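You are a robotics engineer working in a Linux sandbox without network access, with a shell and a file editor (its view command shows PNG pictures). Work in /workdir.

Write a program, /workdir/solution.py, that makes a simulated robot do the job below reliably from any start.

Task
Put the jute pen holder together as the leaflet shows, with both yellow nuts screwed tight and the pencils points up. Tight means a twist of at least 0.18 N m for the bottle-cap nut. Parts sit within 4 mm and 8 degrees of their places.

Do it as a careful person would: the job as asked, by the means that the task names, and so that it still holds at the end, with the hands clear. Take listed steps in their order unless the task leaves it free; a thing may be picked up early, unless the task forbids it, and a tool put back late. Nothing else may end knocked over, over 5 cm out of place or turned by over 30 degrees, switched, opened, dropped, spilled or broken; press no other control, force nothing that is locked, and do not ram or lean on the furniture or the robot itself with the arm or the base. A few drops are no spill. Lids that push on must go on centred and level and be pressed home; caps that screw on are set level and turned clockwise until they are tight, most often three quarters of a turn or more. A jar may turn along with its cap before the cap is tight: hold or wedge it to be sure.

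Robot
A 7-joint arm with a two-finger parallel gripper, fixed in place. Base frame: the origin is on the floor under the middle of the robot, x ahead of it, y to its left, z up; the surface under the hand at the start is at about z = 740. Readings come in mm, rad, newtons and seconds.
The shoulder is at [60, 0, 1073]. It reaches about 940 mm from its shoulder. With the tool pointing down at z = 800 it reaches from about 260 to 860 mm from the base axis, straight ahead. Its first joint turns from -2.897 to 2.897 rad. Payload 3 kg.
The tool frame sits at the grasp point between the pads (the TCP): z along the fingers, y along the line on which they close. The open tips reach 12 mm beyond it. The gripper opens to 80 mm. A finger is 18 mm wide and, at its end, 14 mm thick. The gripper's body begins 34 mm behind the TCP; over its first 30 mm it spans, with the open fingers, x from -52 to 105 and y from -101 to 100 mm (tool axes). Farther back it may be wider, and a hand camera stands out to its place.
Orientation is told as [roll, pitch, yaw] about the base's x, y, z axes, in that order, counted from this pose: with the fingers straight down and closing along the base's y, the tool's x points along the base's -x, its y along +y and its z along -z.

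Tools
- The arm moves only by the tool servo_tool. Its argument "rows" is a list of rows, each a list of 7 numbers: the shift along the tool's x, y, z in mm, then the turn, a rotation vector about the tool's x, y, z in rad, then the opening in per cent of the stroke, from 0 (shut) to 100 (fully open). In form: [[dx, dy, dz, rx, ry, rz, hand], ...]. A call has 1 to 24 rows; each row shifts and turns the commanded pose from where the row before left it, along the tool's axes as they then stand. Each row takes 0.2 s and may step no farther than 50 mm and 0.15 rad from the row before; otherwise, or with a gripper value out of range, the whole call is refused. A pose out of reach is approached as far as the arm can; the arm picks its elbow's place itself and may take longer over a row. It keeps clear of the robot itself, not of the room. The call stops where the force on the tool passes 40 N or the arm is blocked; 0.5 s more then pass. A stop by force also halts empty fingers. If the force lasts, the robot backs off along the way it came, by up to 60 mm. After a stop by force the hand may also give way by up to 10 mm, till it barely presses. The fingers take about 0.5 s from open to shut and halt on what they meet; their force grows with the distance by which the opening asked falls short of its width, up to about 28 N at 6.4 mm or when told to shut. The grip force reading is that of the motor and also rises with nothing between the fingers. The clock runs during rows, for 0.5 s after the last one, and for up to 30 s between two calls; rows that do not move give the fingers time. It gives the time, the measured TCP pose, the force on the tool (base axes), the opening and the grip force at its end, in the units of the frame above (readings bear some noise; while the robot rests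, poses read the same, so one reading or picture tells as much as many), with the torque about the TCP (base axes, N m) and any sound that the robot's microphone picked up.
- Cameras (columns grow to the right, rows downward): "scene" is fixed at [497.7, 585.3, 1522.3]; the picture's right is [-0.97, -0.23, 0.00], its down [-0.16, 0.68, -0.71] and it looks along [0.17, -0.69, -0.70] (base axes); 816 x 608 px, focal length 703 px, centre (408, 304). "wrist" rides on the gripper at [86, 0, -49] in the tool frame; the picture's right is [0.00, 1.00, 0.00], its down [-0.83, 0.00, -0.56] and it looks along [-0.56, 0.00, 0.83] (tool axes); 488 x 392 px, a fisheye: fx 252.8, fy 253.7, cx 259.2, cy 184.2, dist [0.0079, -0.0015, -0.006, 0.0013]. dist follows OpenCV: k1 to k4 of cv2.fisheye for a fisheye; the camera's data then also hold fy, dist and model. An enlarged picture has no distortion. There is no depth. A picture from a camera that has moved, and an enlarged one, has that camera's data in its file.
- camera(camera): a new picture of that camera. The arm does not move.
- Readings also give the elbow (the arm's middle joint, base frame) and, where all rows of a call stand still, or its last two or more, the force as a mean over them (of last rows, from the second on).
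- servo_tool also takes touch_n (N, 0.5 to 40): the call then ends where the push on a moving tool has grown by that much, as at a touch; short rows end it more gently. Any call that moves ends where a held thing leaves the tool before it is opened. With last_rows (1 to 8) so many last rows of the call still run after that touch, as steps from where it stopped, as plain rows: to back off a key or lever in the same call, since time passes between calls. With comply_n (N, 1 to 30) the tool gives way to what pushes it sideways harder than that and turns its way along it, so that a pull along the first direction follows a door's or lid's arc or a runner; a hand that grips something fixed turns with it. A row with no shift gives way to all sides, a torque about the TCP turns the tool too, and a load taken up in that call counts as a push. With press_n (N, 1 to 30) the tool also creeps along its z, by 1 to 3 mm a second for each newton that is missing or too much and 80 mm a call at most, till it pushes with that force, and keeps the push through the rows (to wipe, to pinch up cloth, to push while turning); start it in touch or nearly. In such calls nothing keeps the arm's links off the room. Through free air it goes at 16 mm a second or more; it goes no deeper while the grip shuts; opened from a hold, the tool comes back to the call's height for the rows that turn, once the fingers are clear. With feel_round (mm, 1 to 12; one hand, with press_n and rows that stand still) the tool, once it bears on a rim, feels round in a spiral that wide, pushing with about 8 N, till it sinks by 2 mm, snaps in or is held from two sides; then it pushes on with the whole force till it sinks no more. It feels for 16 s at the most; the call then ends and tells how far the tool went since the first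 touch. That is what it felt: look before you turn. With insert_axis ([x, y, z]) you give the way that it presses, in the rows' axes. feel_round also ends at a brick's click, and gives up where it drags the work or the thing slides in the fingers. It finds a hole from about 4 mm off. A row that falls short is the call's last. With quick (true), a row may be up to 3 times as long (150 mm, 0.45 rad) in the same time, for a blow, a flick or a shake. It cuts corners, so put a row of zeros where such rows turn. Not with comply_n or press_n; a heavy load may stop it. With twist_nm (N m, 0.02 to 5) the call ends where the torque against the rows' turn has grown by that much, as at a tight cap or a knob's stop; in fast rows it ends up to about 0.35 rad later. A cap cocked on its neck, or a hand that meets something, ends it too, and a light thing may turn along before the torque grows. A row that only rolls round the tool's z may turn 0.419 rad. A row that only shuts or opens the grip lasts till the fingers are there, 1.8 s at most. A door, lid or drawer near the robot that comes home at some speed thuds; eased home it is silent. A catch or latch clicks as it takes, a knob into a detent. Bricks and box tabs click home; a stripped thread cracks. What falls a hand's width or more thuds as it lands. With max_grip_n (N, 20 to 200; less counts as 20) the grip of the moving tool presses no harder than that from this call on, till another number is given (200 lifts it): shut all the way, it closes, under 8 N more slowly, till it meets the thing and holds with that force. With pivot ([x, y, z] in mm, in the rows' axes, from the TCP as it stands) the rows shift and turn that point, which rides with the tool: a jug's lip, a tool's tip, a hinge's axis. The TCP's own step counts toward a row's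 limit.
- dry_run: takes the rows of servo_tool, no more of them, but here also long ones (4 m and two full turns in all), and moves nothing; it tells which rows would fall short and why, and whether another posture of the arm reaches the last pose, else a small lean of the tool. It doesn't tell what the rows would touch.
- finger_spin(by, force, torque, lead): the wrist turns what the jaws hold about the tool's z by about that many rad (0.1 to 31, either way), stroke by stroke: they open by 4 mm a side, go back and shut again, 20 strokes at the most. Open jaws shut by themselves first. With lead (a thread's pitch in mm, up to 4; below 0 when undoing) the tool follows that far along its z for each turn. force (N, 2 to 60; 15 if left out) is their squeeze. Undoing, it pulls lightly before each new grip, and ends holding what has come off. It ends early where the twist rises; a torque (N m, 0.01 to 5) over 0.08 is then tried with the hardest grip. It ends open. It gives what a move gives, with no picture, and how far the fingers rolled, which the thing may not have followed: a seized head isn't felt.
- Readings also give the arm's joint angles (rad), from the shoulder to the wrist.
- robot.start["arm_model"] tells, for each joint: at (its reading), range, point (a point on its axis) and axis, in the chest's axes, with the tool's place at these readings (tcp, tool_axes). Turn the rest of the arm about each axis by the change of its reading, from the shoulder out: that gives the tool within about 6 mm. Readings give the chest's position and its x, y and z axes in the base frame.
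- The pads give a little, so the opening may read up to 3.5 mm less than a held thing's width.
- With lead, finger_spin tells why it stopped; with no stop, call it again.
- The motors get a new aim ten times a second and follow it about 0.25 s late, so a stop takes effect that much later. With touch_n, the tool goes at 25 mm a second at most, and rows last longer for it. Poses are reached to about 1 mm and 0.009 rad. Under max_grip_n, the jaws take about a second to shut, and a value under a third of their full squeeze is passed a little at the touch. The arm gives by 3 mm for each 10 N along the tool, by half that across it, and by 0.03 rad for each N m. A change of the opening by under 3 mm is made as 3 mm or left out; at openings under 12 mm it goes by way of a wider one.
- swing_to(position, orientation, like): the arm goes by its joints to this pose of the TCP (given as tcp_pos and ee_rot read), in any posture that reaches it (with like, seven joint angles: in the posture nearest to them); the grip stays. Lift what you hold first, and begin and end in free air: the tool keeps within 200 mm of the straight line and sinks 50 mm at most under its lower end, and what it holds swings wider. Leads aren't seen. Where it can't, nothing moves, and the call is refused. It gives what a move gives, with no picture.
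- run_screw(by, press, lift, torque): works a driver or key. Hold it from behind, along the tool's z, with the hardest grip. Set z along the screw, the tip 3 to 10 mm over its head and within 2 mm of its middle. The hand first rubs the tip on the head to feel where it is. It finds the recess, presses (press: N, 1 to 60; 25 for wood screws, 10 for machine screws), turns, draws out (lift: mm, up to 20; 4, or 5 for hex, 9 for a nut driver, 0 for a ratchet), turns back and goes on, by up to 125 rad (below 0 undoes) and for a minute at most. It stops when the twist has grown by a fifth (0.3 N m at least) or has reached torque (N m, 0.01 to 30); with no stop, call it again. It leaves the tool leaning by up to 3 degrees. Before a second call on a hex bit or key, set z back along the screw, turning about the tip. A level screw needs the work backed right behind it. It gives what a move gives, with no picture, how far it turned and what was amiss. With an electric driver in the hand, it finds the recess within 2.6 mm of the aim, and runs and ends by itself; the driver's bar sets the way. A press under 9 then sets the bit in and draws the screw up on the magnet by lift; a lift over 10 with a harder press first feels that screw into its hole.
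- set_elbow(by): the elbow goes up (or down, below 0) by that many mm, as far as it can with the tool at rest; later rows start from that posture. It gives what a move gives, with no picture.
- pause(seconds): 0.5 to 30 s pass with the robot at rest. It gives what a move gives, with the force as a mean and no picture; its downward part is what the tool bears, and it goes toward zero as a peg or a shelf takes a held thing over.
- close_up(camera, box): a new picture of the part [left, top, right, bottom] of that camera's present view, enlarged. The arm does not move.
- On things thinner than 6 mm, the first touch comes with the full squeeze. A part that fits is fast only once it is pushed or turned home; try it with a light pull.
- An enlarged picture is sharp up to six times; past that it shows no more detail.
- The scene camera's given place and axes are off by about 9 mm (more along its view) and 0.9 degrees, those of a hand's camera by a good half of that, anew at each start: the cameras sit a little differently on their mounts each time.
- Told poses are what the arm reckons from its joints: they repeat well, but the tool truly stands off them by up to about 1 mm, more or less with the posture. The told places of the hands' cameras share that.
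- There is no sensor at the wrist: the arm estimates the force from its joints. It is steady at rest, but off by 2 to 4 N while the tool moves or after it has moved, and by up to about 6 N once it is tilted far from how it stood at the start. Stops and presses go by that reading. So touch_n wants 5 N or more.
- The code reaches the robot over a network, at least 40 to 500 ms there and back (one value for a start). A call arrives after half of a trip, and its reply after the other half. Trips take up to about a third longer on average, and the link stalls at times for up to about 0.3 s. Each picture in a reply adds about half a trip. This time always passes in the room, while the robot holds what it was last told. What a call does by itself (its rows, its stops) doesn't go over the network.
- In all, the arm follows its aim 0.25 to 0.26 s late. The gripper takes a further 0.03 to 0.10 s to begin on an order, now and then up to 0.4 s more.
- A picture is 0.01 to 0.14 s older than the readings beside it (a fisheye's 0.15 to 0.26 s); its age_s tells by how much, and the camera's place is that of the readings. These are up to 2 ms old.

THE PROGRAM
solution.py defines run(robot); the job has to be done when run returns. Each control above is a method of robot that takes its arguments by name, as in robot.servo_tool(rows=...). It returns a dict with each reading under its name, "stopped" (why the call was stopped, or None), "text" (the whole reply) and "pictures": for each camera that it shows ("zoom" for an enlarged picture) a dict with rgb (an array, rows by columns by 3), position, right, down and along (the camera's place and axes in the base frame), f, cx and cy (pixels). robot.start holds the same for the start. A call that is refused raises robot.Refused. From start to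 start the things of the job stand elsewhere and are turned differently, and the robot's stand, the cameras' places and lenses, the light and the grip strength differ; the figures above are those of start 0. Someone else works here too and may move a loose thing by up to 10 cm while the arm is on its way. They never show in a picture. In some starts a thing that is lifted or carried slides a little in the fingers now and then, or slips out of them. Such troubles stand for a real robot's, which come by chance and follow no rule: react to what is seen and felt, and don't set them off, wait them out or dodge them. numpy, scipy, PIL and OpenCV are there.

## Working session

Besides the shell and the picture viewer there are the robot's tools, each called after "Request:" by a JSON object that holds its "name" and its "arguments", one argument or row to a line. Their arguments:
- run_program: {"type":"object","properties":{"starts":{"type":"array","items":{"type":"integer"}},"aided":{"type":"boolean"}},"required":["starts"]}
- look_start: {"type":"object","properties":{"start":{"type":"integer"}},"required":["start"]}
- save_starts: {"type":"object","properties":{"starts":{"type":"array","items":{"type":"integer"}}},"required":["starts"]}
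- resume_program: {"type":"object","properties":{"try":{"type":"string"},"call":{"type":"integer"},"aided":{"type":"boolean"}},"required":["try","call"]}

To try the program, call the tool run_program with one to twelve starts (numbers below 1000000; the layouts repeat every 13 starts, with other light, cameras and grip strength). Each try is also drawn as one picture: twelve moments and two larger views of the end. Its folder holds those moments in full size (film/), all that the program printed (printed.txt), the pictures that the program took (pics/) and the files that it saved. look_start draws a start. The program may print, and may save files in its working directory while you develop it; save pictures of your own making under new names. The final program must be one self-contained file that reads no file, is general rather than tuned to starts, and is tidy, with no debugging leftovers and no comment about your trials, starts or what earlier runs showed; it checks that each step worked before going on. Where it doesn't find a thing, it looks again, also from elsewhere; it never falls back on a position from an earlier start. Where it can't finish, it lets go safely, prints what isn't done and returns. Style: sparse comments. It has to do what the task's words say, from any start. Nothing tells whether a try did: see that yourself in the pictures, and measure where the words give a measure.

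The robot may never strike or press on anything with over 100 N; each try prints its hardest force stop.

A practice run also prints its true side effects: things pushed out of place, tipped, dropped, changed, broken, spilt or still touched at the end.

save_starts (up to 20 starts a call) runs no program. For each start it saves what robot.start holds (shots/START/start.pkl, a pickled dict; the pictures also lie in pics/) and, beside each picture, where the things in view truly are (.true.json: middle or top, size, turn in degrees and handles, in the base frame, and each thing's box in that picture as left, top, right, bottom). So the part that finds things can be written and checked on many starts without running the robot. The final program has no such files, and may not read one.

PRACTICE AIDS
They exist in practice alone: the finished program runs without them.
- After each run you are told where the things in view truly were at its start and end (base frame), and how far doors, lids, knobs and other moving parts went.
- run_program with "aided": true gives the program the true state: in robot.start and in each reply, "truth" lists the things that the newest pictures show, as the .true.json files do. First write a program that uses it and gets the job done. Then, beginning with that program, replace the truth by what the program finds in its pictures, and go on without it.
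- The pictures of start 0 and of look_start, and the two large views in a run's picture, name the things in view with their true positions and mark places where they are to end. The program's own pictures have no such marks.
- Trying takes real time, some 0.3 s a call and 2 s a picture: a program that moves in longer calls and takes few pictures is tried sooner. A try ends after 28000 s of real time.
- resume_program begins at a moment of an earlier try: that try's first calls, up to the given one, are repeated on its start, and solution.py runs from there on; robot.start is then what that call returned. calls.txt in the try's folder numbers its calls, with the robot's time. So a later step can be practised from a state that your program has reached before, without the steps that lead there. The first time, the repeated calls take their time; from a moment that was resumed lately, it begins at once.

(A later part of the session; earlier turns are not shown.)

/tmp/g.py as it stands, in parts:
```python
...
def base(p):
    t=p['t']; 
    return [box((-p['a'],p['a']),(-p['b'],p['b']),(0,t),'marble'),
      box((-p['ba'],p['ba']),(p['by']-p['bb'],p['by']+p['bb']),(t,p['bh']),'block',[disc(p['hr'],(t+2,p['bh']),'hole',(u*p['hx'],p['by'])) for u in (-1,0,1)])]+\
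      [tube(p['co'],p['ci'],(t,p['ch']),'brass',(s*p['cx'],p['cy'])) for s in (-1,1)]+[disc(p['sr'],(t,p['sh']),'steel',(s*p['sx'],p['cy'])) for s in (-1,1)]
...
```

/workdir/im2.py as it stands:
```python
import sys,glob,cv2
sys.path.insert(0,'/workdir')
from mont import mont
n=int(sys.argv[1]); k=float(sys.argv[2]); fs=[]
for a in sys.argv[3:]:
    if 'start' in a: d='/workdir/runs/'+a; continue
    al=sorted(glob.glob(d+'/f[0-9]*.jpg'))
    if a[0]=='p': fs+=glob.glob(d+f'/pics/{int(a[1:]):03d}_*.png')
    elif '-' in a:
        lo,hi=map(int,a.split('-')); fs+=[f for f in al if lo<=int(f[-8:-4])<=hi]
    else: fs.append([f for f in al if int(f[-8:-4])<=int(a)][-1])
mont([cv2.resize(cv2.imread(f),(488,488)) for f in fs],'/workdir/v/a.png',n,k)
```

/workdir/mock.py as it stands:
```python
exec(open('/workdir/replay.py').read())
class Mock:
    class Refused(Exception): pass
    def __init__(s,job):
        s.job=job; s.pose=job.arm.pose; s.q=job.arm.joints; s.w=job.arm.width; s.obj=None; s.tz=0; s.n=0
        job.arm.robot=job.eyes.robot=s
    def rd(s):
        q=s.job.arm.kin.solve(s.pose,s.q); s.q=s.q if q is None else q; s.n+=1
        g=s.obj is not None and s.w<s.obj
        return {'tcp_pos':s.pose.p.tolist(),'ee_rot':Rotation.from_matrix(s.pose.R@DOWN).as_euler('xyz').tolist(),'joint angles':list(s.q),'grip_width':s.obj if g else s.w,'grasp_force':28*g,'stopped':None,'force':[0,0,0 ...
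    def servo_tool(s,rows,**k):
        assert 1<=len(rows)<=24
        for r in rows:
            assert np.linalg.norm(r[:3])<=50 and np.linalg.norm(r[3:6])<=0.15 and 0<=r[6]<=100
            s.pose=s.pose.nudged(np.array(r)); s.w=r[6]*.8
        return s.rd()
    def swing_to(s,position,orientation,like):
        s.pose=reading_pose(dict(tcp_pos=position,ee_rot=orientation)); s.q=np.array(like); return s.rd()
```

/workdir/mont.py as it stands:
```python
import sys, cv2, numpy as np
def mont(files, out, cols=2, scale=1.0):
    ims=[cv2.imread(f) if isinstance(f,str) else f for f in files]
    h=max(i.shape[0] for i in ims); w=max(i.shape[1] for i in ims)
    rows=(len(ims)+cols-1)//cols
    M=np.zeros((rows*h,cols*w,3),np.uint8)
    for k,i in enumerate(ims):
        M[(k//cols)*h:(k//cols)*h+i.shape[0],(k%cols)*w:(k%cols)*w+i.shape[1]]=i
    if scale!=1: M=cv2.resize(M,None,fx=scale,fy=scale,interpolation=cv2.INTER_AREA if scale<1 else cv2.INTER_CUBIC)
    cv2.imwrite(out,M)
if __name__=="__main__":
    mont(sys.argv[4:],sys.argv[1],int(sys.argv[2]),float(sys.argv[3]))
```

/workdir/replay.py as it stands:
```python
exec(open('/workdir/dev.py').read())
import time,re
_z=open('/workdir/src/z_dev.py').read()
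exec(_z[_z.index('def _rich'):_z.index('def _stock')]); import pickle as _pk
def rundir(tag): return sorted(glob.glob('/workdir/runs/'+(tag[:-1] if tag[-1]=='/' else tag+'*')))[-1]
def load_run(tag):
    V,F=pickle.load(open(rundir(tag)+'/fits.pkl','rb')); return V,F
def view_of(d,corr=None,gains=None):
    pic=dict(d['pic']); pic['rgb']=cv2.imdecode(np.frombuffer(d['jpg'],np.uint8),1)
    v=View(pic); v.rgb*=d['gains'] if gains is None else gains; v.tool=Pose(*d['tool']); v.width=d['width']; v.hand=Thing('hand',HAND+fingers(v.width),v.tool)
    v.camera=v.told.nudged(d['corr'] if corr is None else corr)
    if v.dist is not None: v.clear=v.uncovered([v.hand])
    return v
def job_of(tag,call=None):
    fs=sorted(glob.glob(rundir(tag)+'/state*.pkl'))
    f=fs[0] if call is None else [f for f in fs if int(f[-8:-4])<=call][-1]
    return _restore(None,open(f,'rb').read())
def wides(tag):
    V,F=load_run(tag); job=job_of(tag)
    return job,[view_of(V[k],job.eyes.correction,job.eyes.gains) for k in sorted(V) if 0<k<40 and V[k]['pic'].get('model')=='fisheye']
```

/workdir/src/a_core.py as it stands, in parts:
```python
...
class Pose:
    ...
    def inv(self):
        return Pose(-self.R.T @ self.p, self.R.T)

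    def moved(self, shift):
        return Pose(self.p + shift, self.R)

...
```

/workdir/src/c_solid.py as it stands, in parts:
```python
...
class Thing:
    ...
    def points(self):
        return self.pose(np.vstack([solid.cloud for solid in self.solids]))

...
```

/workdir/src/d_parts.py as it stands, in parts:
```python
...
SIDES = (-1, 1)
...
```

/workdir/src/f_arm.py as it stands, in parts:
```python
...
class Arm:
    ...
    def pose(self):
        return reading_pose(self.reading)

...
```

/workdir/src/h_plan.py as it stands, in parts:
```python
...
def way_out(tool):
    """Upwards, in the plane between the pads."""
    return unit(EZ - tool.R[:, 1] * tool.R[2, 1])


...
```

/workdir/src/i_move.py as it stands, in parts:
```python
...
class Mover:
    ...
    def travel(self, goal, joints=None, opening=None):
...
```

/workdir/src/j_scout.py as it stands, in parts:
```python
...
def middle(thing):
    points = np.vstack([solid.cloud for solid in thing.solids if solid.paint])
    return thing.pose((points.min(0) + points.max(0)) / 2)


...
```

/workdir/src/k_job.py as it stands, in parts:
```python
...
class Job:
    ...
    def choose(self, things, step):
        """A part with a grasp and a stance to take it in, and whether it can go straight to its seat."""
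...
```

```bash
cd /workdir; awk '{c=substr($0,2,4)+0} c>=205 && c<=222' runs/019_start50/log.txt | cut -c1-220 | head -40; sed -n 205,225p runs/019_start50/calls.txt | cut -c1-260; cat runs/019_start50/printed.txt | tail -5
```

```text
[ 205  307.4]       move ok err [-0.2   0.1   1.67] mrad [ 2. -0.  0.] F [2.3, 1.0, 1.4] touch
[ 205  307.4]   lowered foot 52.8 F [2.3, 1.0, 1.4]
[ 206  308.6]       grip (40,) -> 40.0 0.0 F [2.1, 1.0, -0.8]
[ 209  311.1]     fit yoke           sh 0.71 d [-0.53 -0.9   0.98] deg [ 0.5 -0.2  0.2] 0.2s
[ 209  311.1]         truth err [ 0.27 -0.66  1.56] tilt 0 mine 0.5
[ 209  311.1]   traced True
[ 209  311.1] === STEP fit the nut [105.  16.  60.]
[ 209  311.1] STATE nut
[ 209  311.1]   plan c0.1+0.0 w30 at [ 0.  0. 12.] tilt -10 pick hd 87 roll 0 op 44 rm 25.0 slack 504
[ 213  321.6]       move ok err [ 0.31  0.21 81.15] mrad [ 3. -4.  1.] F [1.5, 0.4, -0.7] 
[ 214  321.6]     fit nut            sh 1.00 d [ 1.75 -0.35 -0.52] deg [-0. -0.  0.] 0.0s
[ 215  322.5]       move ok err [-1.55  0.47 18.  ] mrad [ 1. -6.  1.] F [1.2, 0.5, -0.7] 
[ 217  324.1]       move ok err [ -1.55   0.47 126.38] mrad [ 1. -6.  1.] F [1.3, 0.5, -0.6] touch
[ 218  325.3]       grip (16,) -> 16.0 0.2 F [1.3, 0.5, -0.7]
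[ 219  326.5]       grip (44,) -> 44.0 0.1 F [1.3, 0.5, -0.6]
[ 219  326.5] !!! SETBACK the grip missed
[ 219  326.5] === STEP fit the nut [105.  16.  60.]
[ 219  326.5] STATE nut
[ 219  326.5]   plan c0.1+0.0 w30 at [ 0.  0. 12.] tilt -10 pick hd 87 roll 0 op 44 rm 25.0 slack 502
[ 220  326.5] REFUSED swing_to it found no way there; nothing moved
[ 221  329.2]       move ok err [ -1.55   0.07 126.11] mrad [ 1. -6.  1.] F [1.0, -0.1, -1.1] 
[ 221  329.2] !!! SETBACK the way was blocked
[ 221  329.2] === STEP fit the nut [105.  16.  60.]
[ 221  329.2] STATE nut
[ 221  329.2]   plan c0.1+0.0 w30 at [ 0.  0. 12.] tilt 10 pick hd 97 roll -0 op 44 rm 25.0 slack 542
[ 221  329.2] !!! SETBACK no free way was found
[ 221  329.2] === STEP fit the nut [105.  16.  60.]
[ 221  329.2] STATE nut
[ 221  329.2]   plan c0.1+0.0 w30 at [ 0.  0. 12.] tilt 10 pick hd 97 roll -0 op 44 rm 25.0 slack 542
[ 221  329.2] !!! SETBACK no free way was found
[ 221  329.2] === STEP fit the nut [105.  16.  60.]
[ 221  329.2] STATE nut
[ 221  329.2]   plan c0.1+0.0 w30 at [ 0.  0. 12.] tilt 10 pick hd 97 roll -0 op 44 rm 25.0 slack 542
[ 221  329.2] !!! SETBACK no free way was found
[ 221  329.2] === STEP fit the nut [105.  16.  60.]
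[ 221  329.2] STATE nut
[ 221  329.2]   plan c0.1+0.0 w30 at [ 0.  0. 12.] tilt 10 pick hd 97 roll -0 op 44 rm 25.0 slack 542
[ 221  329.2] !!! SETBACK no free way was found
[ 221  329.2] === STEP fit the nut [105.  16.  60.]
[ 221  329.2] STATE nut
205 307.4 s servo_tool
206 308.6 s servo_tool
207 309.7 s servo_tool
208 311.1 s servo_tool
209 311.2 s close_up
210 313.7 s servo_tool
211 319.0 s swing_to
212 319.8 s servo_tool
213 321.6 s servo_tool
214 321.6 s close_up
215 322.5 s servo_tool
216 323.2 s servo_tool
217 324.1 s servo_tool
218 325.3 s servo_tool
219 326.5 s servo_tool
220 329.2 s servo_tool
    if _S[n] > 6 or _S["clock"] > 2000: raise KeyboardInterrupt("dev abort")
                                        ^^^^^^^^^^^^^^^^^^^^^^^^^^^^^^^^^^^^
KeyboardInterrupt: dev abort

calls 221 clock 329.2 left 13 setbacks 7
```

```bash
cd /workdir; cat > x1.py <<'E'
exec(open('replay.py').read())
np.set_printoptions(precision=2,suppress=True,linewidth=200)
for c in (209,219,221):
    job=job_of('019_start50/',c)
    print(c,job.arm.pose.p,job.arm.joints,job.arm.reading['elbow'])
print(job.arm.kin.range, job.arm.kin.shoulder)
print([(t.kind,t.pose.p.round()) for t in job.world.loose], job.world.base.pose.p)
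print(job.arm.kin.points, job.arm.kin.axes, job.arm.kin.at)
for r in sorted(glob.glob('runs/019_*')):
    job=job_of(r[5:]+'/')
    d=[(round(np.hypot(*(middle(t)-job.arm.kin.shoulder)[:2])),t.kind) for t in job.world.loose]
    print(r,sorted(d)[:3],sorted(d)[-3:], 'shoulder in frame',job.scout.frame.inv()(job.arm.kin.shoulder).round())
E
python x1.py; grep -n "213\|214" runs/019_start50/log.txt | head -5
```

```text
209 [581.1 168.3 847.9] [ 0.21  0.4   0.06  2.14  0.26  0.74 -1.39] [253.8, 47.0, 1332.0]
219 [297.8 -47.4 880.8] [-2.52  0.79  2.03  3.03 -0.9   0.98  0.59] [-56.9, -176.1, 1321.8]
221 [297.8 -47.8 956.7] [-2.47  1.16  2.15  2.96 -0.82  1.4   0.65] [-110.0, -221.9, 1242.1]
[[-2.86  2.86]
 [-1.73  1.73]
 [-2.86  2.86]
 [ 0.45  3.04]
 [-2.86  2.86]
 [-0.58  3.12]
 [-3.65  2.08]] [  60.2    -0.01 1073.  ]
[('orange divider', array([661., 451., 743.])), ('blue divider', array([705., 447., 743.])), ('red pencil', array([643.,  94., 758.])), ('yellow pencil', array([677.,  91., 758.])), ('blue pencil', array([605.,  97., 758.])), ('red bangle', array([349., 221., 740.])), ('red bangle', array([482.,  56., 740.])), ('green bangle', array([375.,  72., 740.])), ('green bangle', array([769.,  18., 740.])), ('nut', array([566., 427., 740.])), ('nut', array([299., -48., 740.]))] [565.91 252.17 740.07]
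[[  60.2    -0.01 1073.  ]
 [  60.2    -0.01 1073.  ]
 [ -89.11  -67.89 1343.1 ]
 [ -21.5   -47.3  1385.6 ]
 [ 312.61   77.67 1221.3 ]
 [ 312.61   77.67 1221.3 ]
 [ 394.41  109.96 1114.3 ]] [[ 0.    0.    1.  ]
 [-0.41  0.91  0.  ]
 [-0.47 -0.21  0.85]
 [-0.32  0.94  0.06]
 [ 0.74  0.29 -0.6 ]
 [-0.37  0.93  0.  ]
 [-0.    0.   -1.  ]] [ 0.43 -0.55 -0.11  2.76 -0.07  0.93  0.38]
runs/019_start39 [(360, 'green bangle'), (399, 'red bangle'), (440, 'nut')] [(819, 'orange divider'), (849, 'short can'), (851, 'blue divider')] shoulder in frame [ 368. -623.  334.]
runs/019_start41 [(347, 'green bangle'), (357, 'green bangle'), (464, 'red bangle')] [(793, 'orange divider'), (827, 'blue divider'), (876, 'reel')] shoulder in frame [ 305. -645.  333.]
runs/019_start42 [(304, 'green bangle'), (356, 'nut'), (393, 'reel')] [(803, 'orange divider'), (822, 'nut'), (831, 'blue divider')] shoulder in frame [ 365. -602.  331.]
runs/019_start43 [(454, 'red bangle'), (476, 'green bangle'), (492, 'reel')] [(854, 'orange divider'), (894, 'blue divider'), (935, 'yellow pencil')] shoulder in frame [ 170. -803.  333.]
runs/019_start44 [(358, 'red bangle'), (403, 'green bangle'), (484, 'nut')] [(809, 'orange divider'), (846, 'blue divider'), (891, 'reel')] shoulder in frame [ 261. -699.  334.]
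runs/019_start45 [(374, 'nut'), (428, 'green bangle'), (470, 'green bangle')] [(843, 'reel'), (847, 'orange divider'), (878, 'blue divider')] shoulder in frame [ 431. -598.  332.]
runs/019_start46 [(261, 'green bangle'), (383, 'nut'), (457, 'red bangle')] [(833, 'blue divider'), (851, 'tall can'), (890, 'reel')] shoulder in frame [ 365. -601.  333.]
runs/019_start47 [(355, 'reel'), (371, 'green bangle'), (448, 'nut')] [(721, 'short can'), (739, 'blue divider'), (799, 'reel')] shoulder in frame [ 102. -666.  333.]
runs/019_start48 [(350, 'green bangle'), (376, 'nut'), (426, 'nut')] [(830, 'orange divider'), (866, 'blue divider'), (875, 'reel')] shoulder in frame [ 308. -692.  333.]
runs/019_start49 [(442, 'reel'), (449, 'red bangle'), (517, 'red bangle')] [(836, 'orange divider'), (856, 'tall can'), (875, 'blue divider')] shoulder in frame [ 175. -784.  333.]
runs/019_start50 [(242, 'nut'), (323, 'green bangle'), (363, 'red bangle')] [(730, 'reel'), (751, 'orange divider'), (785, 'blue divider')] shoulder in frame [ 298. -597.  333.]
runs/019_start51 [(274, 'green bangle'), (352, 'green bangle'), (414, 'red bangle')] [(784, 'orange divider'), (819, 'blue divider'), (884, 'nut')] shoulder in frame [ 299. -639.  333.]
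257:[ 213  321.6]       move ok err [ 0.31  0.21 81.15] mrad [ 3. -4.  1.] F [1.5, 0.4, -0.7] 
258:[ 214  321.6]     fit nut            sh 1.00 d [ 1.75 -0.35 -0.52] deg [-0. -0.  0.] 0.0s
```

View /workdir/runs/019_start50/film.png

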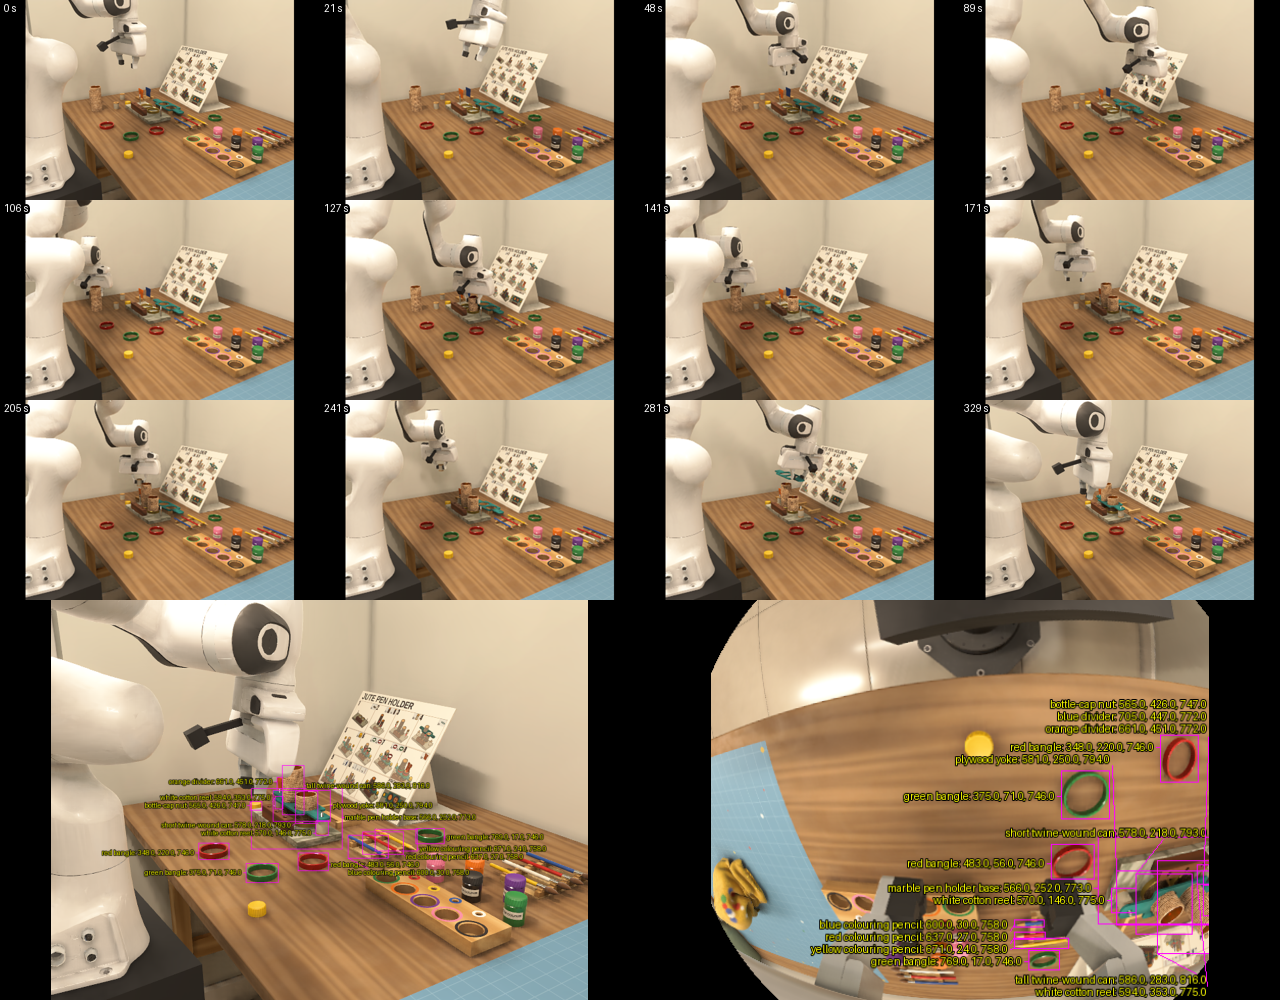

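```bash
cd /workdir; cat > x1.py <<'E'
exec(open('mock.py').read())
np.set_printoptions(precision=2,suppress=True,linewidth=200)
job=job_of('019_start50/',209); m=Mock(job)
step=job.left[0]
th,g,st,d=job.choose([t for t in job.world.loose if t.kind=='nut'],step)
print(st.pose.p,st.joints, st.pose.R)
sw=m.swing_to
def s2(position,orientation,like):
    print('swing',np.array(position),np.array(orientation),np.array(like)); return sw(position,orientation,like)
m.swing_to=s2
tips = st.pose([(x, y * st.opening / 2, 12) for x in (-9, 9) for y in SIDES])[:, 2].min()
rise = way_out(st.pose) * (th.points()[:, 2].max() + 32 - tips)
job.mover.travel(st.pose.moved(rise), st.joints, st.opening)
print(job.arm.pose.p, job.arm.joints)
import json
for f in sorted(glob.glob('runs/019_start50/pics/*'))[-4:]: print(f)
E
python x1.py; sed -n 250,262p runs/019_start50/log.txt | cut -c1-200; for r in 46 51; do grep -n "green bangle \[33" -A3 runs/019_start$r/log.txt | head -4| cut -c1-200; done; grep -h REFUSED runs/019*/log.txt | cut -c14-200 | sort | uniq -c
```

```text
[297.59 -47.51 754.94] [-0.49  0.23  0.11  3.   -0.59  0.11  0.39] [[-0.97  0.17 -0.17]
 [ 0.17  0.98  0.03]
 [ 0.17  0.   -0.98]]
swing [297.59 -47.51 970.59] [ 0.    0.17 -0.17] [-2.46  1.18  2.19  2.94 -0.78  1.44  0.66]
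[297.59 -47.51 799.65] [-2.09  0.83  1.41  2.95 -1.38  0.92  0.85]
runs/019_start50/pics/239_zoom.json
runs/019_start50/pics/239_zoom.png
runs/019_start50/pics/245_zoom.json
runs/019_start50/pics/245_zoom.png
[ 206  308.6]       grip (40,) -> 40.0 0.0 F [2.1, 1.0, -0.8]
[ 209  311.1]     fit yoke           sh 0.71 d [-0.53 -0.9   0.98] deg [ 0.5 -0.2  0.2] 0.2s
[ 209  311.1]         truth err [ 0.27 -0.66  1.56] tilt 0 mine 0.5
[ 209  311.1]   traced True
[ 209  311.1] === STEP fit the nut [105.  16.  60.]
[ 209  311.1] STATE nut
[ 209  311.1]   plan c0.1+0.0 w30 at [ 0.  0. 12.] tilt -10 pick hd 87 roll 0 op 44 rm 25.0 slack 504
[ 213  321.6]       move ok err [ 0.31  0.21 81.15] mrad [ 3. -4.  1.] F [1.5, 0.4, -0.7] 
[ 214  321.6]     fit nut            sh 1.00 d [ 1.75 -0.35 -0.52] deg [-0. -0.  0.] 0.0s
[ 215  322.5]       move ok err [-1.55  0.47 18.  ] mrad [ 1. -6.  1.] F [1.2, 0.5, -0.7] 
[ 217  324.1]       move ok err [ -1.55   0.47 126.38] mrad [ 1. -6.  1.] F [1.3, 0.5, -0.6] touch
[ 218  325.3]       grip (16,) -> 16.0 0.2 F [1.3, 0.5, -0.7]
[ 219  326.5]       grip (44,) -> 44.0 0.1 F [1.3, 0.5, -0.6]
449:[ 416  684.2] === STEP fit the green bangle [33. 16. 57.]
450-[ 416  684.2] STATE green bangle
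451-[ 416  684.2]   plan c0.1+0.1 w60 at [ 0.  0. 12.] tilt -10 pick hd 97 roll 0 op 74 rm 25.0 slack 488
452-[ 418  687.2] REFUSED swing_to it found no way there; nothing moved
     24  REFUSED swing_to it found no way there; nothing moved
```

```bash
cd /workdir; cat tl.py; python tl.py 019_start42 019_start44 019_start45 019_start43 | cut -c1-200
```

```text
import sys,re
import numpy as np
num=lambda s:np.array([float(x) for x in re.findall(r'-?\d+\.?\d*',s)])
for r in sys.argv[1:]:
    on=False; mv=None
    for l in open(f'runs/{r}/log.txt'):
        if '=== STEP' in l:
            on='tighten' in l
            if on: print('\n'+r,l.strip())
        elif on and ' move ' in l and ' T ' in l:
            mv=(l[:13],'STOP' in l,num(l.split('mrad')[1].split('F')[0])[2],num(l.split(' F ')[1].split('T')[0]),num(l.split(' T ')[1]))
        elif on and 'grip' in l and mv and ' T ' in l:
            F=num(l.split(' F ')[1].split('T')[0]);T=num(l.split(' T ')[1].split('off')[0])
            print(mv[0],'STOP' if mv[1] else 'ok  ',int(mv[2]),'dF',(mv[3]-F).round(1),'dT',(mv[4]-T).round(2)); mv=None
        elif on and 'grip (16' in l and 0: print(l[:70])
        elif on and any(k in l for k in ('SETBACK','tight after','strokes','SOUND','stopped')): print(l.rstrip()[:150])

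019_start42 [ 238  347.5] === STEP tighten the nut [105.  16.  57.]
[ 238  347.5]   strokes c2.1 hd -110 tilt -0 op 36 rm 2.7 stroke 140
[ 246  365.4] ok   0 dF [-0.2  0.2  2.9] dT [-0.09 -0.07  0.07]
[ 251  377.1] ok   -2 dF [-0.2 -0.1  2.9] dT [-0.1  -0.02 -0.01]
[ 256  388.7] ok   -4 dF [4.5 2.6 1.7] dT [-0.24 -0.02 -0.04]
[ 261  400.5] ok   -2 dF [2.2 0.7 2.8] dT [-0.2  -0.04  0.09]
[ 266  412.0] ok   -4 dF [-0.4 -0.3  3.1] dT [ 0.04 -0.05 -0.08]
[ 271  423.6] ok   1 dF [-0.4 -0.1  2.6] dT [0.03 0.13 0.09]
[ 276  435.2] ok   -4 dF [ 1.6 -1.1  2.2] dT [ 0.13 -0.06 -0.02]
[ 281  447.2] ok   -2 dF [0.  0.  0.9] dT [-0.16 -0.1  -0.13]
[ 286  458.9] ok   -4 dF [0.3 0.5 3.1] dT [-0.25  0.03 -0.01]
[ 291  470.4] ok   0 dF [ 1.6 -1.1  2.9] dT [ 0.13 -0.01  0.03]
[ 296  482.2] ok   3 dF [0.3 0.3 0. ] dT [0.13 0.04 0.14]
[ 301  493.8] ok   5 dF [-0.3  0.1  2.7] dT [0.15 0.12 0.07]
[ 306  505.2] ok   3 dF [ 0.2 -0.5  0.1] dT [0.14 0.07 0.14]
[ 311  517.2] ok   -1 dF [ 0.  -0.1  0.1] dT [0.04 0.08 0.06]
[ 316  528.9] ok   1 dF [-0.3 -0.4  1.2] dT [-0.15 -0.09 -0.03]
[ 321  542.4] ok   -2 dF [-0.6 -0.5  3.7] dT [0.13 0.09 0.17]
[ 323  543.5] !!! SETBACK the nut does not come tight

019_start42 [ 324  546.8] === STEP tighten the nut [105.  16.  57.]
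[ 324  546.8]   strokes c2.1 hd -110 tilt -0 op 36 rm 2.7 stroke 140
[ 332  565.9] ok   1 dF [0.1 0.4 0. ] dT [-0.22 -0.1   0.04]
[ 337  578.2] ok   1 dF [-0.8  0.2  2.9] dT [0.18 0.03 0.21]
[ 342  589.9] ok   8 dF [ 0.1 -0.2  0. ] dT [0.13 0.05 0.16]
[ 347  602.9] ok   -1 dF [0.1 0.  0.1] dT [-0.02  0.    0.17]
[ 349  603.9] !!! SETBACK the nut does not come tight

019_start42 [ 350  607.2] === STEP tighten the nut [105.  16.  57.]
[ 350  607.2]   strokes c2.1 hd -110 tilt -0 op 36 rm 2.7 stroke 140
[ 358  627.1] ok   -2 dF [-0.1 -0.2  0. ] dT [0.08 0.07 0.04]
[ 363  639.9] ok   0 dF [ 1.8 -1.4  3.1] dT [-0.01 -0.12  0.15]
[ 368  651.5] ok   3 dF [0.1 0.2 0.1] dT [0.01 0.09 0.23]
[ 373  655.6]   tight after 2040

019_start42 [ 410  702.2] === STEP tighten the nut [-105.   16.   57.]
[ 410  702.2]   strokes c2.5 hd -120 tilt -20 op 38 rm 4.0 stroke 120
[ 419  720.5] ok   -1 dF [-0.2 -0.4  2.4] dT [ 0.05 -0.1   0.06]
[ 424  731.4] ok   -9 dF [1.7 2.5 1.1] dT [-0.06 -0.01 -0.02]
[ 429  742.2] ok   -4 dF [1.1 3.  0.8] dT [-0.16 -0.05 -0.14]
[ 434  752.9] ok   1 dF [-2.8 -1.3  3.1] dT [ 0.   -0.01 -0.02]
[ 439  764.1] ok   -6 dF [-2.5 -0.9  3.3] dT [-0.03  0.01  0.  ]
[ 445  776.4] ok   -7 dF [-3.1 -3.   1.6] dT [-0.04  0.01  0.01]
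[ 450  787.7] ok   -1 dF [-2.9 -2.5  4.6] dT [-0.03  0.01  0.03]
[ 455  798.9] ok   -4 dF [-1.7  3.  -0.2] dT [ 0.05 -0.11  0.04]
[ 460  809.7] ok   7 dF [-1.2  1.7  3.7] dT [-0.06  0.01  0.03]
[ 465  821.0] ok   3 dF [1.2 3.7 1.3] dT [-0.05 -0.07  0.18]
[ 471  833.6] ok   6 dF [-0.2 -0.7  3.9] dT [0.04 0.02 0.23]
[ 476  838.1]   tight after 1320

019_start44 [ 264  393.9] === STEP tighten the nut [105.  16.  57.]
[ 264  393.9]   strokes c2.1 hd -130 tilt 10 op 38 rm 4.4 stroke 140
[ 272  412.1] ok   3 dF [ 2.9 -1.4  2.5] dT [-0.08  0.07  0.  ]
[ 278  425.3] ok   -2 dF [ 2.4 -2.5  0.8] dT [-0.19  0.03  0.06]
[ 283  436.9] ok   -3 dF [-2.1  0.3  0.8] dT [-0.12  0.09 -0.06]
[ 288  448.6] ok   0 dF [-4.2  1.2  4.4] dT [0.09 0.   0.  ]
[ 293  460.6] ok   -7 dF [-1.3 -3.3 -0.5] dT [ 0.1  -0.03  0.01]
[ 298  472.4] ok   1 dF [-0.2 -0.3 -0.5] dT [0.04 0.   0.02]
[ 303  484.2] ok   -3 dF [-3.2  0.6  2.1] dT [ 0.17  0.02 -0.03]
[ 308  496.9] ok   -1 dF [-2.5 -4.   0.1] dT [ 0.13 -0.15  0.24]
[ 313  509.9] ok   6 dF [ 3.2  0.5 -0.7] dT [ 0.18 -0.05  0.31]
[ 318  514.0]   tight after 1260

019_start44 [ 344  547.9] === STEP tighten the nut [-105.   16.   57.]
[ 344  547.9]   strokes c2.5 hd -120 tilt -20 op 38 rm 4.0 stroke 120
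[ 354  567.0] ok   9 dF [-0.3  0.6  0. ] dT [ 0.01 -0.01 -0.07]
[ 359  578.0] ok   0 dF [-1.6  2.1  4. ] dT [ 0.   -0.02  0.02]
[ 364  589.5] ok   -7 dF [-5.4  1.1  4.2] dT [ 0.02 -0.08  0.02]
[ 369  600.9] ok   -3 dF [-2.2  0.5  3.8] dT [ 0.    0.04 -0.07]
[ 374  611.9] ok   3 dF [-1.4  2.5  0.5] dT [-0.01  0.12 -0.09]
[ 379  622.9] ok   -7 dF [-2.6  1.7  3.9] dT [-0.05 -0.07  0.02]
[ 384  634.3] ok   -1 dF [-2.1 -0.5  2.9] dT [ 0.07  0.04 -0.11]
[ 389  645.3] ok   -1 dF [-5.5  1.6  4.2] dT [-0.02 -0.07  0.01]
[ 395  657.5] ok   3 dF [-5.   1.8  4.9] dT [-0.27  0.1   0.22]
[ 401  671.1] ok   14 dF [-0.3  2.2  0.2] dT [0.09 0.07 0.14]
[ 406  675.1]   tight after 1200

019_start45 [ 220  336.0] === STEP tighten the nut [105.  16.  57.]
[ 220  336.0]   strokes c2.1 hd -110 tilt -0 op 36 rm 2.7 stroke 140
[ 228  354.1] ok   -10 dF [-3.9 -2.8  1.2] dT [-0.04 -0.03  0.01]
[ 233  366.3] ok   4 dF [0.  0.1 0.4] dT [-0.01  0.02 -0.02]
[ 238  378.0] ok   0 dF [0.8 3.  1.7] dT [ 0.26  0.25 -0.11]
[ 243  389.8] ok   -1 dF [-1.1 -0.6  2.1] dT [ 0.01 -0.01 -0.12]
[ 248  401.3] ok   0 dF [-5.7 -2.4  3. ] dT [-0.17 -0.09  0.01]
[ 253  413.5] ok   -3 dF [ 0.1 -1.3  2. ] dT [0.01 0.1  0.21]
[ 258  425.3] ok   2 dF [-0.1  2.3  1.7] dT [-0.01 -0.21  0.  ]
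[ 263  437.2] ok   12 dF [ 0.2 -0.3 -0.1] dT [0.08 0.05 0.47]
[ 268  451.4] ok   11 dF [-0.6 -0.5  1.3] dT [-0.34 -0.37  0.09]
[ 273  465.1] ok   12 dF [-0.5  0.8 -0.3] dT [ 0.   -0.06  0.36]
[ 278  469.2]   tight after 1400

019_start45 [ 304  502.1] === STEP tighten the nut [-105.   16.   57.]
[ 304  502.1]   strokes c3.6 hd -120 tilt -20 op 38 rm 4.0 stroke 120
[ 313  521.5] ok   -2 dF [-3.3  0.1  3.3] dT [-0.03 -0.08  0.05]
[ 318  532.5] ok   -4 dF [-3.3 -1.8  1.9] dT [-0.07  0.    0.03]
[ 323  543.8] ok   -5 dF [-4.9 -1.   3. ] dT [0.14 0.19 0.03]
[ 328  555.1] ok   -6 dF [-4.9 -4.6  1.7] dT [ 0.21  0.   -0.03]
[ 333  566.5] ok   -4 dF [-4.7 -2.8  2.6] dT [0.29 0.13 0.03]
[ 338  577.9] ok   -5 dF [-3.8 -0.9  2.8] dT [ 0.14  0.18 -0.03]
[ 343  589.2] ok   -3 dF [-1.8  0.1  1.1] dT [-0.35  0.2  -0.1 ]
[ 348  600.2] ok   -1 dF [-2.9  1.4  0. ] dT [0.13 0.09 0.12]
[ 353  611.5] ok   8 dF [-3.9 -2.8  1.2] dT [0.32 0.09 0.18]
[ 358  624.1] ok   7 dF [-2.   0.9  2.9] dT [-0.11 -0.15  0.23]
[ 363  628.0]   tight after 1200

019_start43 [ 216  356.6] === STEP tighten the nut [105.  16.  57.]
[ 216  356.6]   strokes c2.1 hd -130 tilt 10 op 38 rm 4.4 stroke 140
[ 224  376.8] ok   -5 dF [2.7 2.7 2. ] dT [-0.1  -0.04  0.07]
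[ 229  389.8] ok   -3 dF [1.1 3.1 0.9] dT [-0.16 -0.5   0.02]
[ 234  402.7] ok   2 dF [-0.4  0.4  0.3] dT [-0.14  0.04  0.15]
[ 239  415.1] ok   -1 dF [0.1 1.  0.5] dT [-0.33 -0.09  0.09]
[ 245  428.8] ok   -10 dF [2.2 1.8 1.3] dT [-0.15 -0.31 -0.21]
[ 251  442.5] ok   0 dF [-0.7  0.3  0.5] dT [-0.29 -0.34  0.  ]
[ 256  455.0] ok   4 dF [-0.3  1.5  1. ] dT [-0.01 -0.05  0.  ]
[ 261  467.8] ok   -4 dF [ 0.1  0.9 -0.4] dT [-0.45 -0.26  0.03]
[ 266  480.2] ok   4 dF [-3.4  1.   2.7] dT [-0.04 -0.15  0.64]
[ 271  495.2] ok   5 dF [-4.4 -2.8  1.9] dT [0.16 0.1  0.38]
[ 276  500.1]   tight after 1400

019_start43 [ 302  540.0] === STEP tighten the nut [-105.   16.   57.]
[ 302  540.0]   strokes c5.3 hd -120 tilt -20 op 38 rm 4.0 stroke 60
[ 311  562.9] ok   -5 dF [-3.4 -3.9  3.1] dT [ 0.04 -0.05  0.  ]
[ 316  572.1] ok   -1 dF [-0.5 -0.7 -0.1] dT [ 0.   -0.01 -0.01]
[ 321  580.7] ok   -4 dF [-3.7 -1.1  1.9] dT [ 0.11 -0.32 -0.09]
[ 326  589.4] ok   -5 dF [-4.5 -6.4  4. ] dT [-0.02 -0.22  0.06]
[ 331  598.9] ok   0 dF [-2.8 -7.8  5. ] dT [ 0.1  -0.17 -0.01]
[ 337  609.2] ok   4 dF [-3.8 -4.7  3.1] dT [ 0.04 -0.02  0.03]
[ 342  618.2] ok   -3 dF [-3.2 -5.5  2.5] dT [-0.08 -0.03  0.06]
[ 347  627.3] ok   0 dF [-4.4 -5.7  4.2] dT [ 0.04 -0.02  0.02]
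[ 352  636.3] ok   0 dF [-3.8 -5.4  2.5] dT [ 0.13 -0.17  0.04]
[ 357  645.4] ok   -2 dF [-2.8 -3.5  2.9] dT [-0.01 -0.07  0.  ]
[ 362  654.5] ok   -7 dF [-4.4 -7.6  4.1] dT [ 0.1  -0.15  0.07]
[ 367  663.6] ok   -1 dF [-3.4 -1.9  1.6] dT [ 0.09 -0.11 -0.01]
[ 372  672.0] ok   -4 dF [-3.9 -2.4  4. ] dT [0.08 0.01 0.02]
[ 377  681.1] ok   -1 dF [-1.5 -3.3  1.8] dT [-0.05 -0.01 -0.09]
[ 382  690.2] ok   -3 dF [-3.5 -3.9  5.1] dT [0.2  0.17 0.23]
[ 387  699.2] ok   6 dF [-1.8 -5.2  4.9] dT [ 0.07 -0.07 -0.05]
[ 392  708.3] ok   2 dF [-2.8 -5.8  6.2] dT [ 0.   -0.32 -0.05]
[ 397  717.6] ok   -3 dF [-5.1 -1.9  4.6] dT [-0.1  -0.01  0.16]
[ 402  727.7] ok   3 dF [-2.8 -4.8  5.8] dT [-0.03 -0.01  0.  ]
[ 408  738.3] ok   5 dF [-4.2 -8.3  9.9] dT [-0.02  0.21 -0.04]
[ 413  748.2] ok   7 dF [-2.8 -9.7  9. ] dT [0.02 0.32 0.57]
[ 418  753.8]   tight after 1260
```

```bash
cd /workdir; for r in runs/019_*; do echo -n "$r: "; grep "grip (16" $r/log.txt | awk '{print $(NF>0?0:0)}' | sed 's/.*-> //' | awk '{w+=$1;f+=$2;n++} END{if(n)printf "w %.1f F %.1f n %d ", w/n,f/n,n}'; grep -h "^\[.*  twist" $r/log.txt | awk '{if($NF>0.13)printf "%s ",$NF}'; echo; done; awk '{c=substr($0,2,4)+0} c>=238 && c<=300' runs/019_start42/log.txt | grep -v "truth err" | cut -c1-200 | head -60
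```

```text
runs/019_start39: 
runs/019_start41: w 29.1 F 25.0 n 23 0.14 0.35 0.14 0.38 
runs/019_start42: w 28.9 F 26.0 n 36 0.14 0.14 0.17 0.21 0.16 0.17 0.15 0.23 0.18 0.23 
runs/019_start43: w 28.9 F 43.1 n 33 0.15 0.64 0.38 0.23 0.16 0.57 
runs/019_start44: w 28.8 F 30.0 n 21 0.24 0.31 0.22 0.14 
runs/019_start45: w 28.9 F 29.0 n 22 0.21 0.47 0.36 0.18 0.23 
runs/019_start46: w 28.9 F 31.0 n 22 0.50 0.26 0.18 0.24 
runs/019_start47: w 29.0 F 33.0 n 24 0.35 0.37 0.14 0.16 0.44 
runs/019_start48: w 29.0 F 28.9 n 26 0.14 0.25 0.14 0.15 0.23 
runs/019_start49: w 28.6 F 45.0 n 24 0.46 0.14 0.18 0.22 0.47 
runs/019_start50: w 16.0 F 0.2 n 1 
runs/019_start51: 
[ 238  347.5]     fit nut            sh 0.98 d [ 0.1  -0.45 -0.42] deg [-0.2  1.5 -0. ] 0.0s
[ 238  347.5]   traced True
[ 238  347.5] === STEP tighten the nut [105.  16.  57.]
[ 238  347.5] STATE nut
[ 238  347.5]   strokes c2.1 hd -110 tilt -0 op 36 rm 2.7 stroke 140
[ 242  355.4]     fit nut            sh 0.93 d [ 0.43 -0.01 -0.5 ] deg [-0. -0.  0.] 0.0s
[ 244  359.3]       move ok err [0.25 0.15 0.42] mrad [-2.  3.  2.] F [-0.7, -1.1, 1.3] touch
[ 245  360.5]       grip (16,) -> 29.3 26.2 F [-1.4, -2.2, 1.3] T [-0.09, -0.08, -0.01] off [ 0.15 -0.25  0.42]
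[ 246  365.4]       move ok err [ 0.35 -0.15  1.12] mrad [-2.  4. -0.] F [-1.2, -0.1, 4.0] T [-0.02, -0.02, 0.03]
[ 247  366.6]       grip (36,) -> 36.3 0.0 F [-1.0, -0.3, 1.1] T [0.07, 0.05, -0.04] off [ 0.15 -0.15 -0.08]
[ 248  366.6]         nuts [([507.0, 405.0, 773.0], -88.0, 0), ([473.0, 706.0, 747.0], -72.0, 0)]
[ 248  366.6]   twist 0.07
[ 250  372.1]       grip (16,) -> 29.0 25.8 F [-0.9, -2.3, -0.8] T [-0.01, -0.01, -0.19] off [-0.1 -0.2 -0.1]
[ 251  377.1]       move ok err [-0.25 -0.15  1.21] mrad [-3.  1. -2.] F [-0.8, -0.9, 3.1] T [-0.12, -0.03, -0.11]
[ 252  378.2]       grip (36,) -> 35.8 0.1 F [-0.6, -0.8, 0.2] T [-0.02, -0.01, -0.1] off [-0.15 -0.15  0.11]
[ 253  378.2]         nuts [([507.0, 405.0, 773.0], -88.0, 0), ([473.0, 706.0, 747.0], -72.0, 0)]
[ 253  378.2]   twist -0.01
[ 255  383.7]       grip (16,) -> 28.8 25.5 F [-2.7, -2.7, 1.2] T [0.17, -0.28, 0.06] off [-0.1 -0.2  0. ]
[ 256  388.7]       move ok err [0.45 0.15 0.9 ] mrad [ 2. -2. -4.] F [3.6, 3.4, 1.0] T [-0.4, -0.04, -0.15]
[ 257  390.1]       grip (36,) -> 35.6 0.0 F [-0.9, 0.8, -0.7] T [-0.16, -0.02, -0.11] off [0.45 0.15 0.8 ]
[ 258  390.1]         nuts [([508.0, 405.0, 773.0], -88.0, 0), ([473.0, 706.0, 747.0], -72.0, 0)]
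[ 258  390.1]   twist -0.04
[ 260  395.5]       grip (16,) -> 29.3 25.6 F [0.7, 0.6, -0.3] T [-0.02, 0.16, -0.18] off [-0.1  0.9  0.3]
[ 261  400.5]       move ok err [0.45 0.15 0.69] mrad [-3. -3. -2.] F [1.0, 0.8, 3.0] T [-0.34, -0.04, -0.14]
[ 262  401.5]       grip (36,) -> 36.3 0.1 F [-1.2, 0.1, 0.2] T [-0.14, 0.0, -0.23] off [-0.55  0.25 -0.51]
[ 263  401.5]         nuts [([508.0, 405.0, 773.0], -89.0, 0), ([473.0, 706.0, 747.0], -72.0, 0)]
[ 263  401.5]   twist 0.09
[ 265  407.0]       grip (16,) -> 29.1 26.1 F [-1.5, -0.5, 2.1] T [-0.37, -0.03, -0.13] off [ 0.1 -0.5  0.3]
[ 266  412.0]       move ok err [0.25 0.05 0.77] mrad [-4. -2. -4.] F [-1.2, -0.8, 2.9] T [-0.07, -0.04, -0.21]
[ 267  413.1]       grip (36,) -> 36.1 0.1 F [-0.8, -0.5, -0.2] T [-0.11, 0.01, -0.13] off [ 0.35  0.05 -0.43]
[ 268  413.1]         nuts [([508.0, 405.0, 773.0], -89.0, 0), ([473.0, 706.0, 747.0], -72.0, 0)]
[ 268  413.1]   twist -0.08
[ 270  418.6]       grip (16,) -> 28.6 26.3 F [-1.8, -0.1, 0.3] T [0.0, -0.15, -0.19] off [0. 0. 0.]
[ 271  423.6]       move ok err [ 0.35 -0.25  0.86] mrad [1. 3. 1.] F [-1.2, -0.4, 2.8] T [-0.14, -0.04, 0.02]
[ 272  424.8]       grip (36,) -> 35.6 0.1 F [-0.8, -0.3, 0.2] T [-0.17, -0.17, -0.07] off [-0.15 -0.25 -0.34]
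[ 273  424.8]         nuts [([508.0, 405.0, 773.0], -89.0, 0), ([473.0, 706.0, 747.0], -72.0, 0)]
[ 273  424.8]   twist 0.09
[ 275  430.2]       grip (16,) -> 29.3 26.3 F [0.0, 0.1, -0.1] T [-0.12, 0.07, -0.03] off [0.  0.3 0.1]
[ 276  435.2]       move ok err [0.45 0.15 0.65] mrad [-2. -1. -4.] F [1.6, -2.2, 3.7] T [0.25, -0.01, -0.11]
[ 277  436.4]       grip (36,) -> 36.3 0.0 F [0.0, -1.1, 1.5] T [0.12, 0.05, -0.09] off [-0.55  0.45 -0.25]
[ 278  436.4]         nuts [([508.0, 405.0, 773.0], -89.0, 0), ([473.0, 706.0, 747.0], -72.0, 0)]
[ 278  436.4]   twist -0.02
[ 280  441.9]       grip (16,) -> 29.3 26.1 F [-1.2, -2.4, 0.6] T [0.18, -0.08, -0.09] off [-0.2 -0.2 -0.1]
[ 281  447.2]       move ok err [-0.45 -0.25  0.14] mrad [ 1.  4. -2.] F [-1.1, -1.7, -0.1] T [-0.03, -0.07, -0.3]
[ 282  448.4]       grip (36,) -> 35.8 0.0 F [-1.1, -1.7, -1.0] T [0.13, 0.03, -0.17] off [-0.45 -0.25  0.04]
[ 283  448.4]         nuts [([508.0, 405.0, 773.0], -89.0, 0), ([473.0, 706.0, 747.0], -72.0, 0)]
[ 283  448.4]   twist -0.13
[ 285  453.9]       grip (16,) -> 28.7 26.0 F [-1.5, -1.2, 0.4] T [-0.04, 0.02, -0.01] off [-0.2 -0.4 -0.2]
[ 286  458.9]       move ok err [-0.55 -0.35  0.22] mrad [ 1.  3. -4.] F [-1.2, -0.2, 3.5] T [-0.26, -0.07, -0.19]
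[ 287  459.9]       grip (36,) -> 36.0 0.0 F [-1.5, -0.7, 0.4] T [-0.01, -0.1, -0.18] off [-0.65 -0.35 -0.98]
[ 288  459.9]         nuts [([508.0, 405.0, 773.0], -89.0, 0), ([473.0, 706.0, 747.0], -72.0, 0)]
[ 288  459.9]   twist -0.01
[ 290  465.4]       grip (16,) -> 28.6 26.4 F [-1.7, -0.9, -0.3] T [-0.27, 0.0, -0.07] off [0.  0.1 0.1]
[ 291  470.4]       move ok err [ 0.45 -0.15  0.02] mrad [ 4. -0. -0.] F [1.9, -1.7, 3.4] T [0.09, 0.03, -0.12]
[ 292  471.5]       grip (36,) -> 36.1 0.0 F [0.3, -0.6, 0.5] T [-0.04, 0.04, -0.15] off [-0.05 -0.25 -0.48]
[ 293  471.5]         nuts [([508.0, 405.0, 773.0], -89.0, 0), ([473.0, 706.0, 747.0], -72.0, 0)]
[ 293  471.5]   twist 0.03
[ 295  477.0]       grip (16,) -> 28.6 26.1 F [-2.2, -1.2, 0.2] T [-0.05, -0.25, -0.18] off [ 0.  -0.4 -0.1]
[ 296  482.2]       move ok err [-0.15 -0.15  0.22] mrad [0. 4. 3.] F [-1.6, 0.3, 0.6] T [0.22, -0.12, 0.02]
[ 297  483.4]       grip (36,) -> 36.3 0.1 F [-1.9, 0.0, 0.6] T [0.09, -0.16, -0.12] off [-0.15 -0.15  0.12]
```

```bash
cd /workdir; python im2.py 4 0.8 019_start42 238 243 328 354 373 410 415 476
```

```text
(no output)
```

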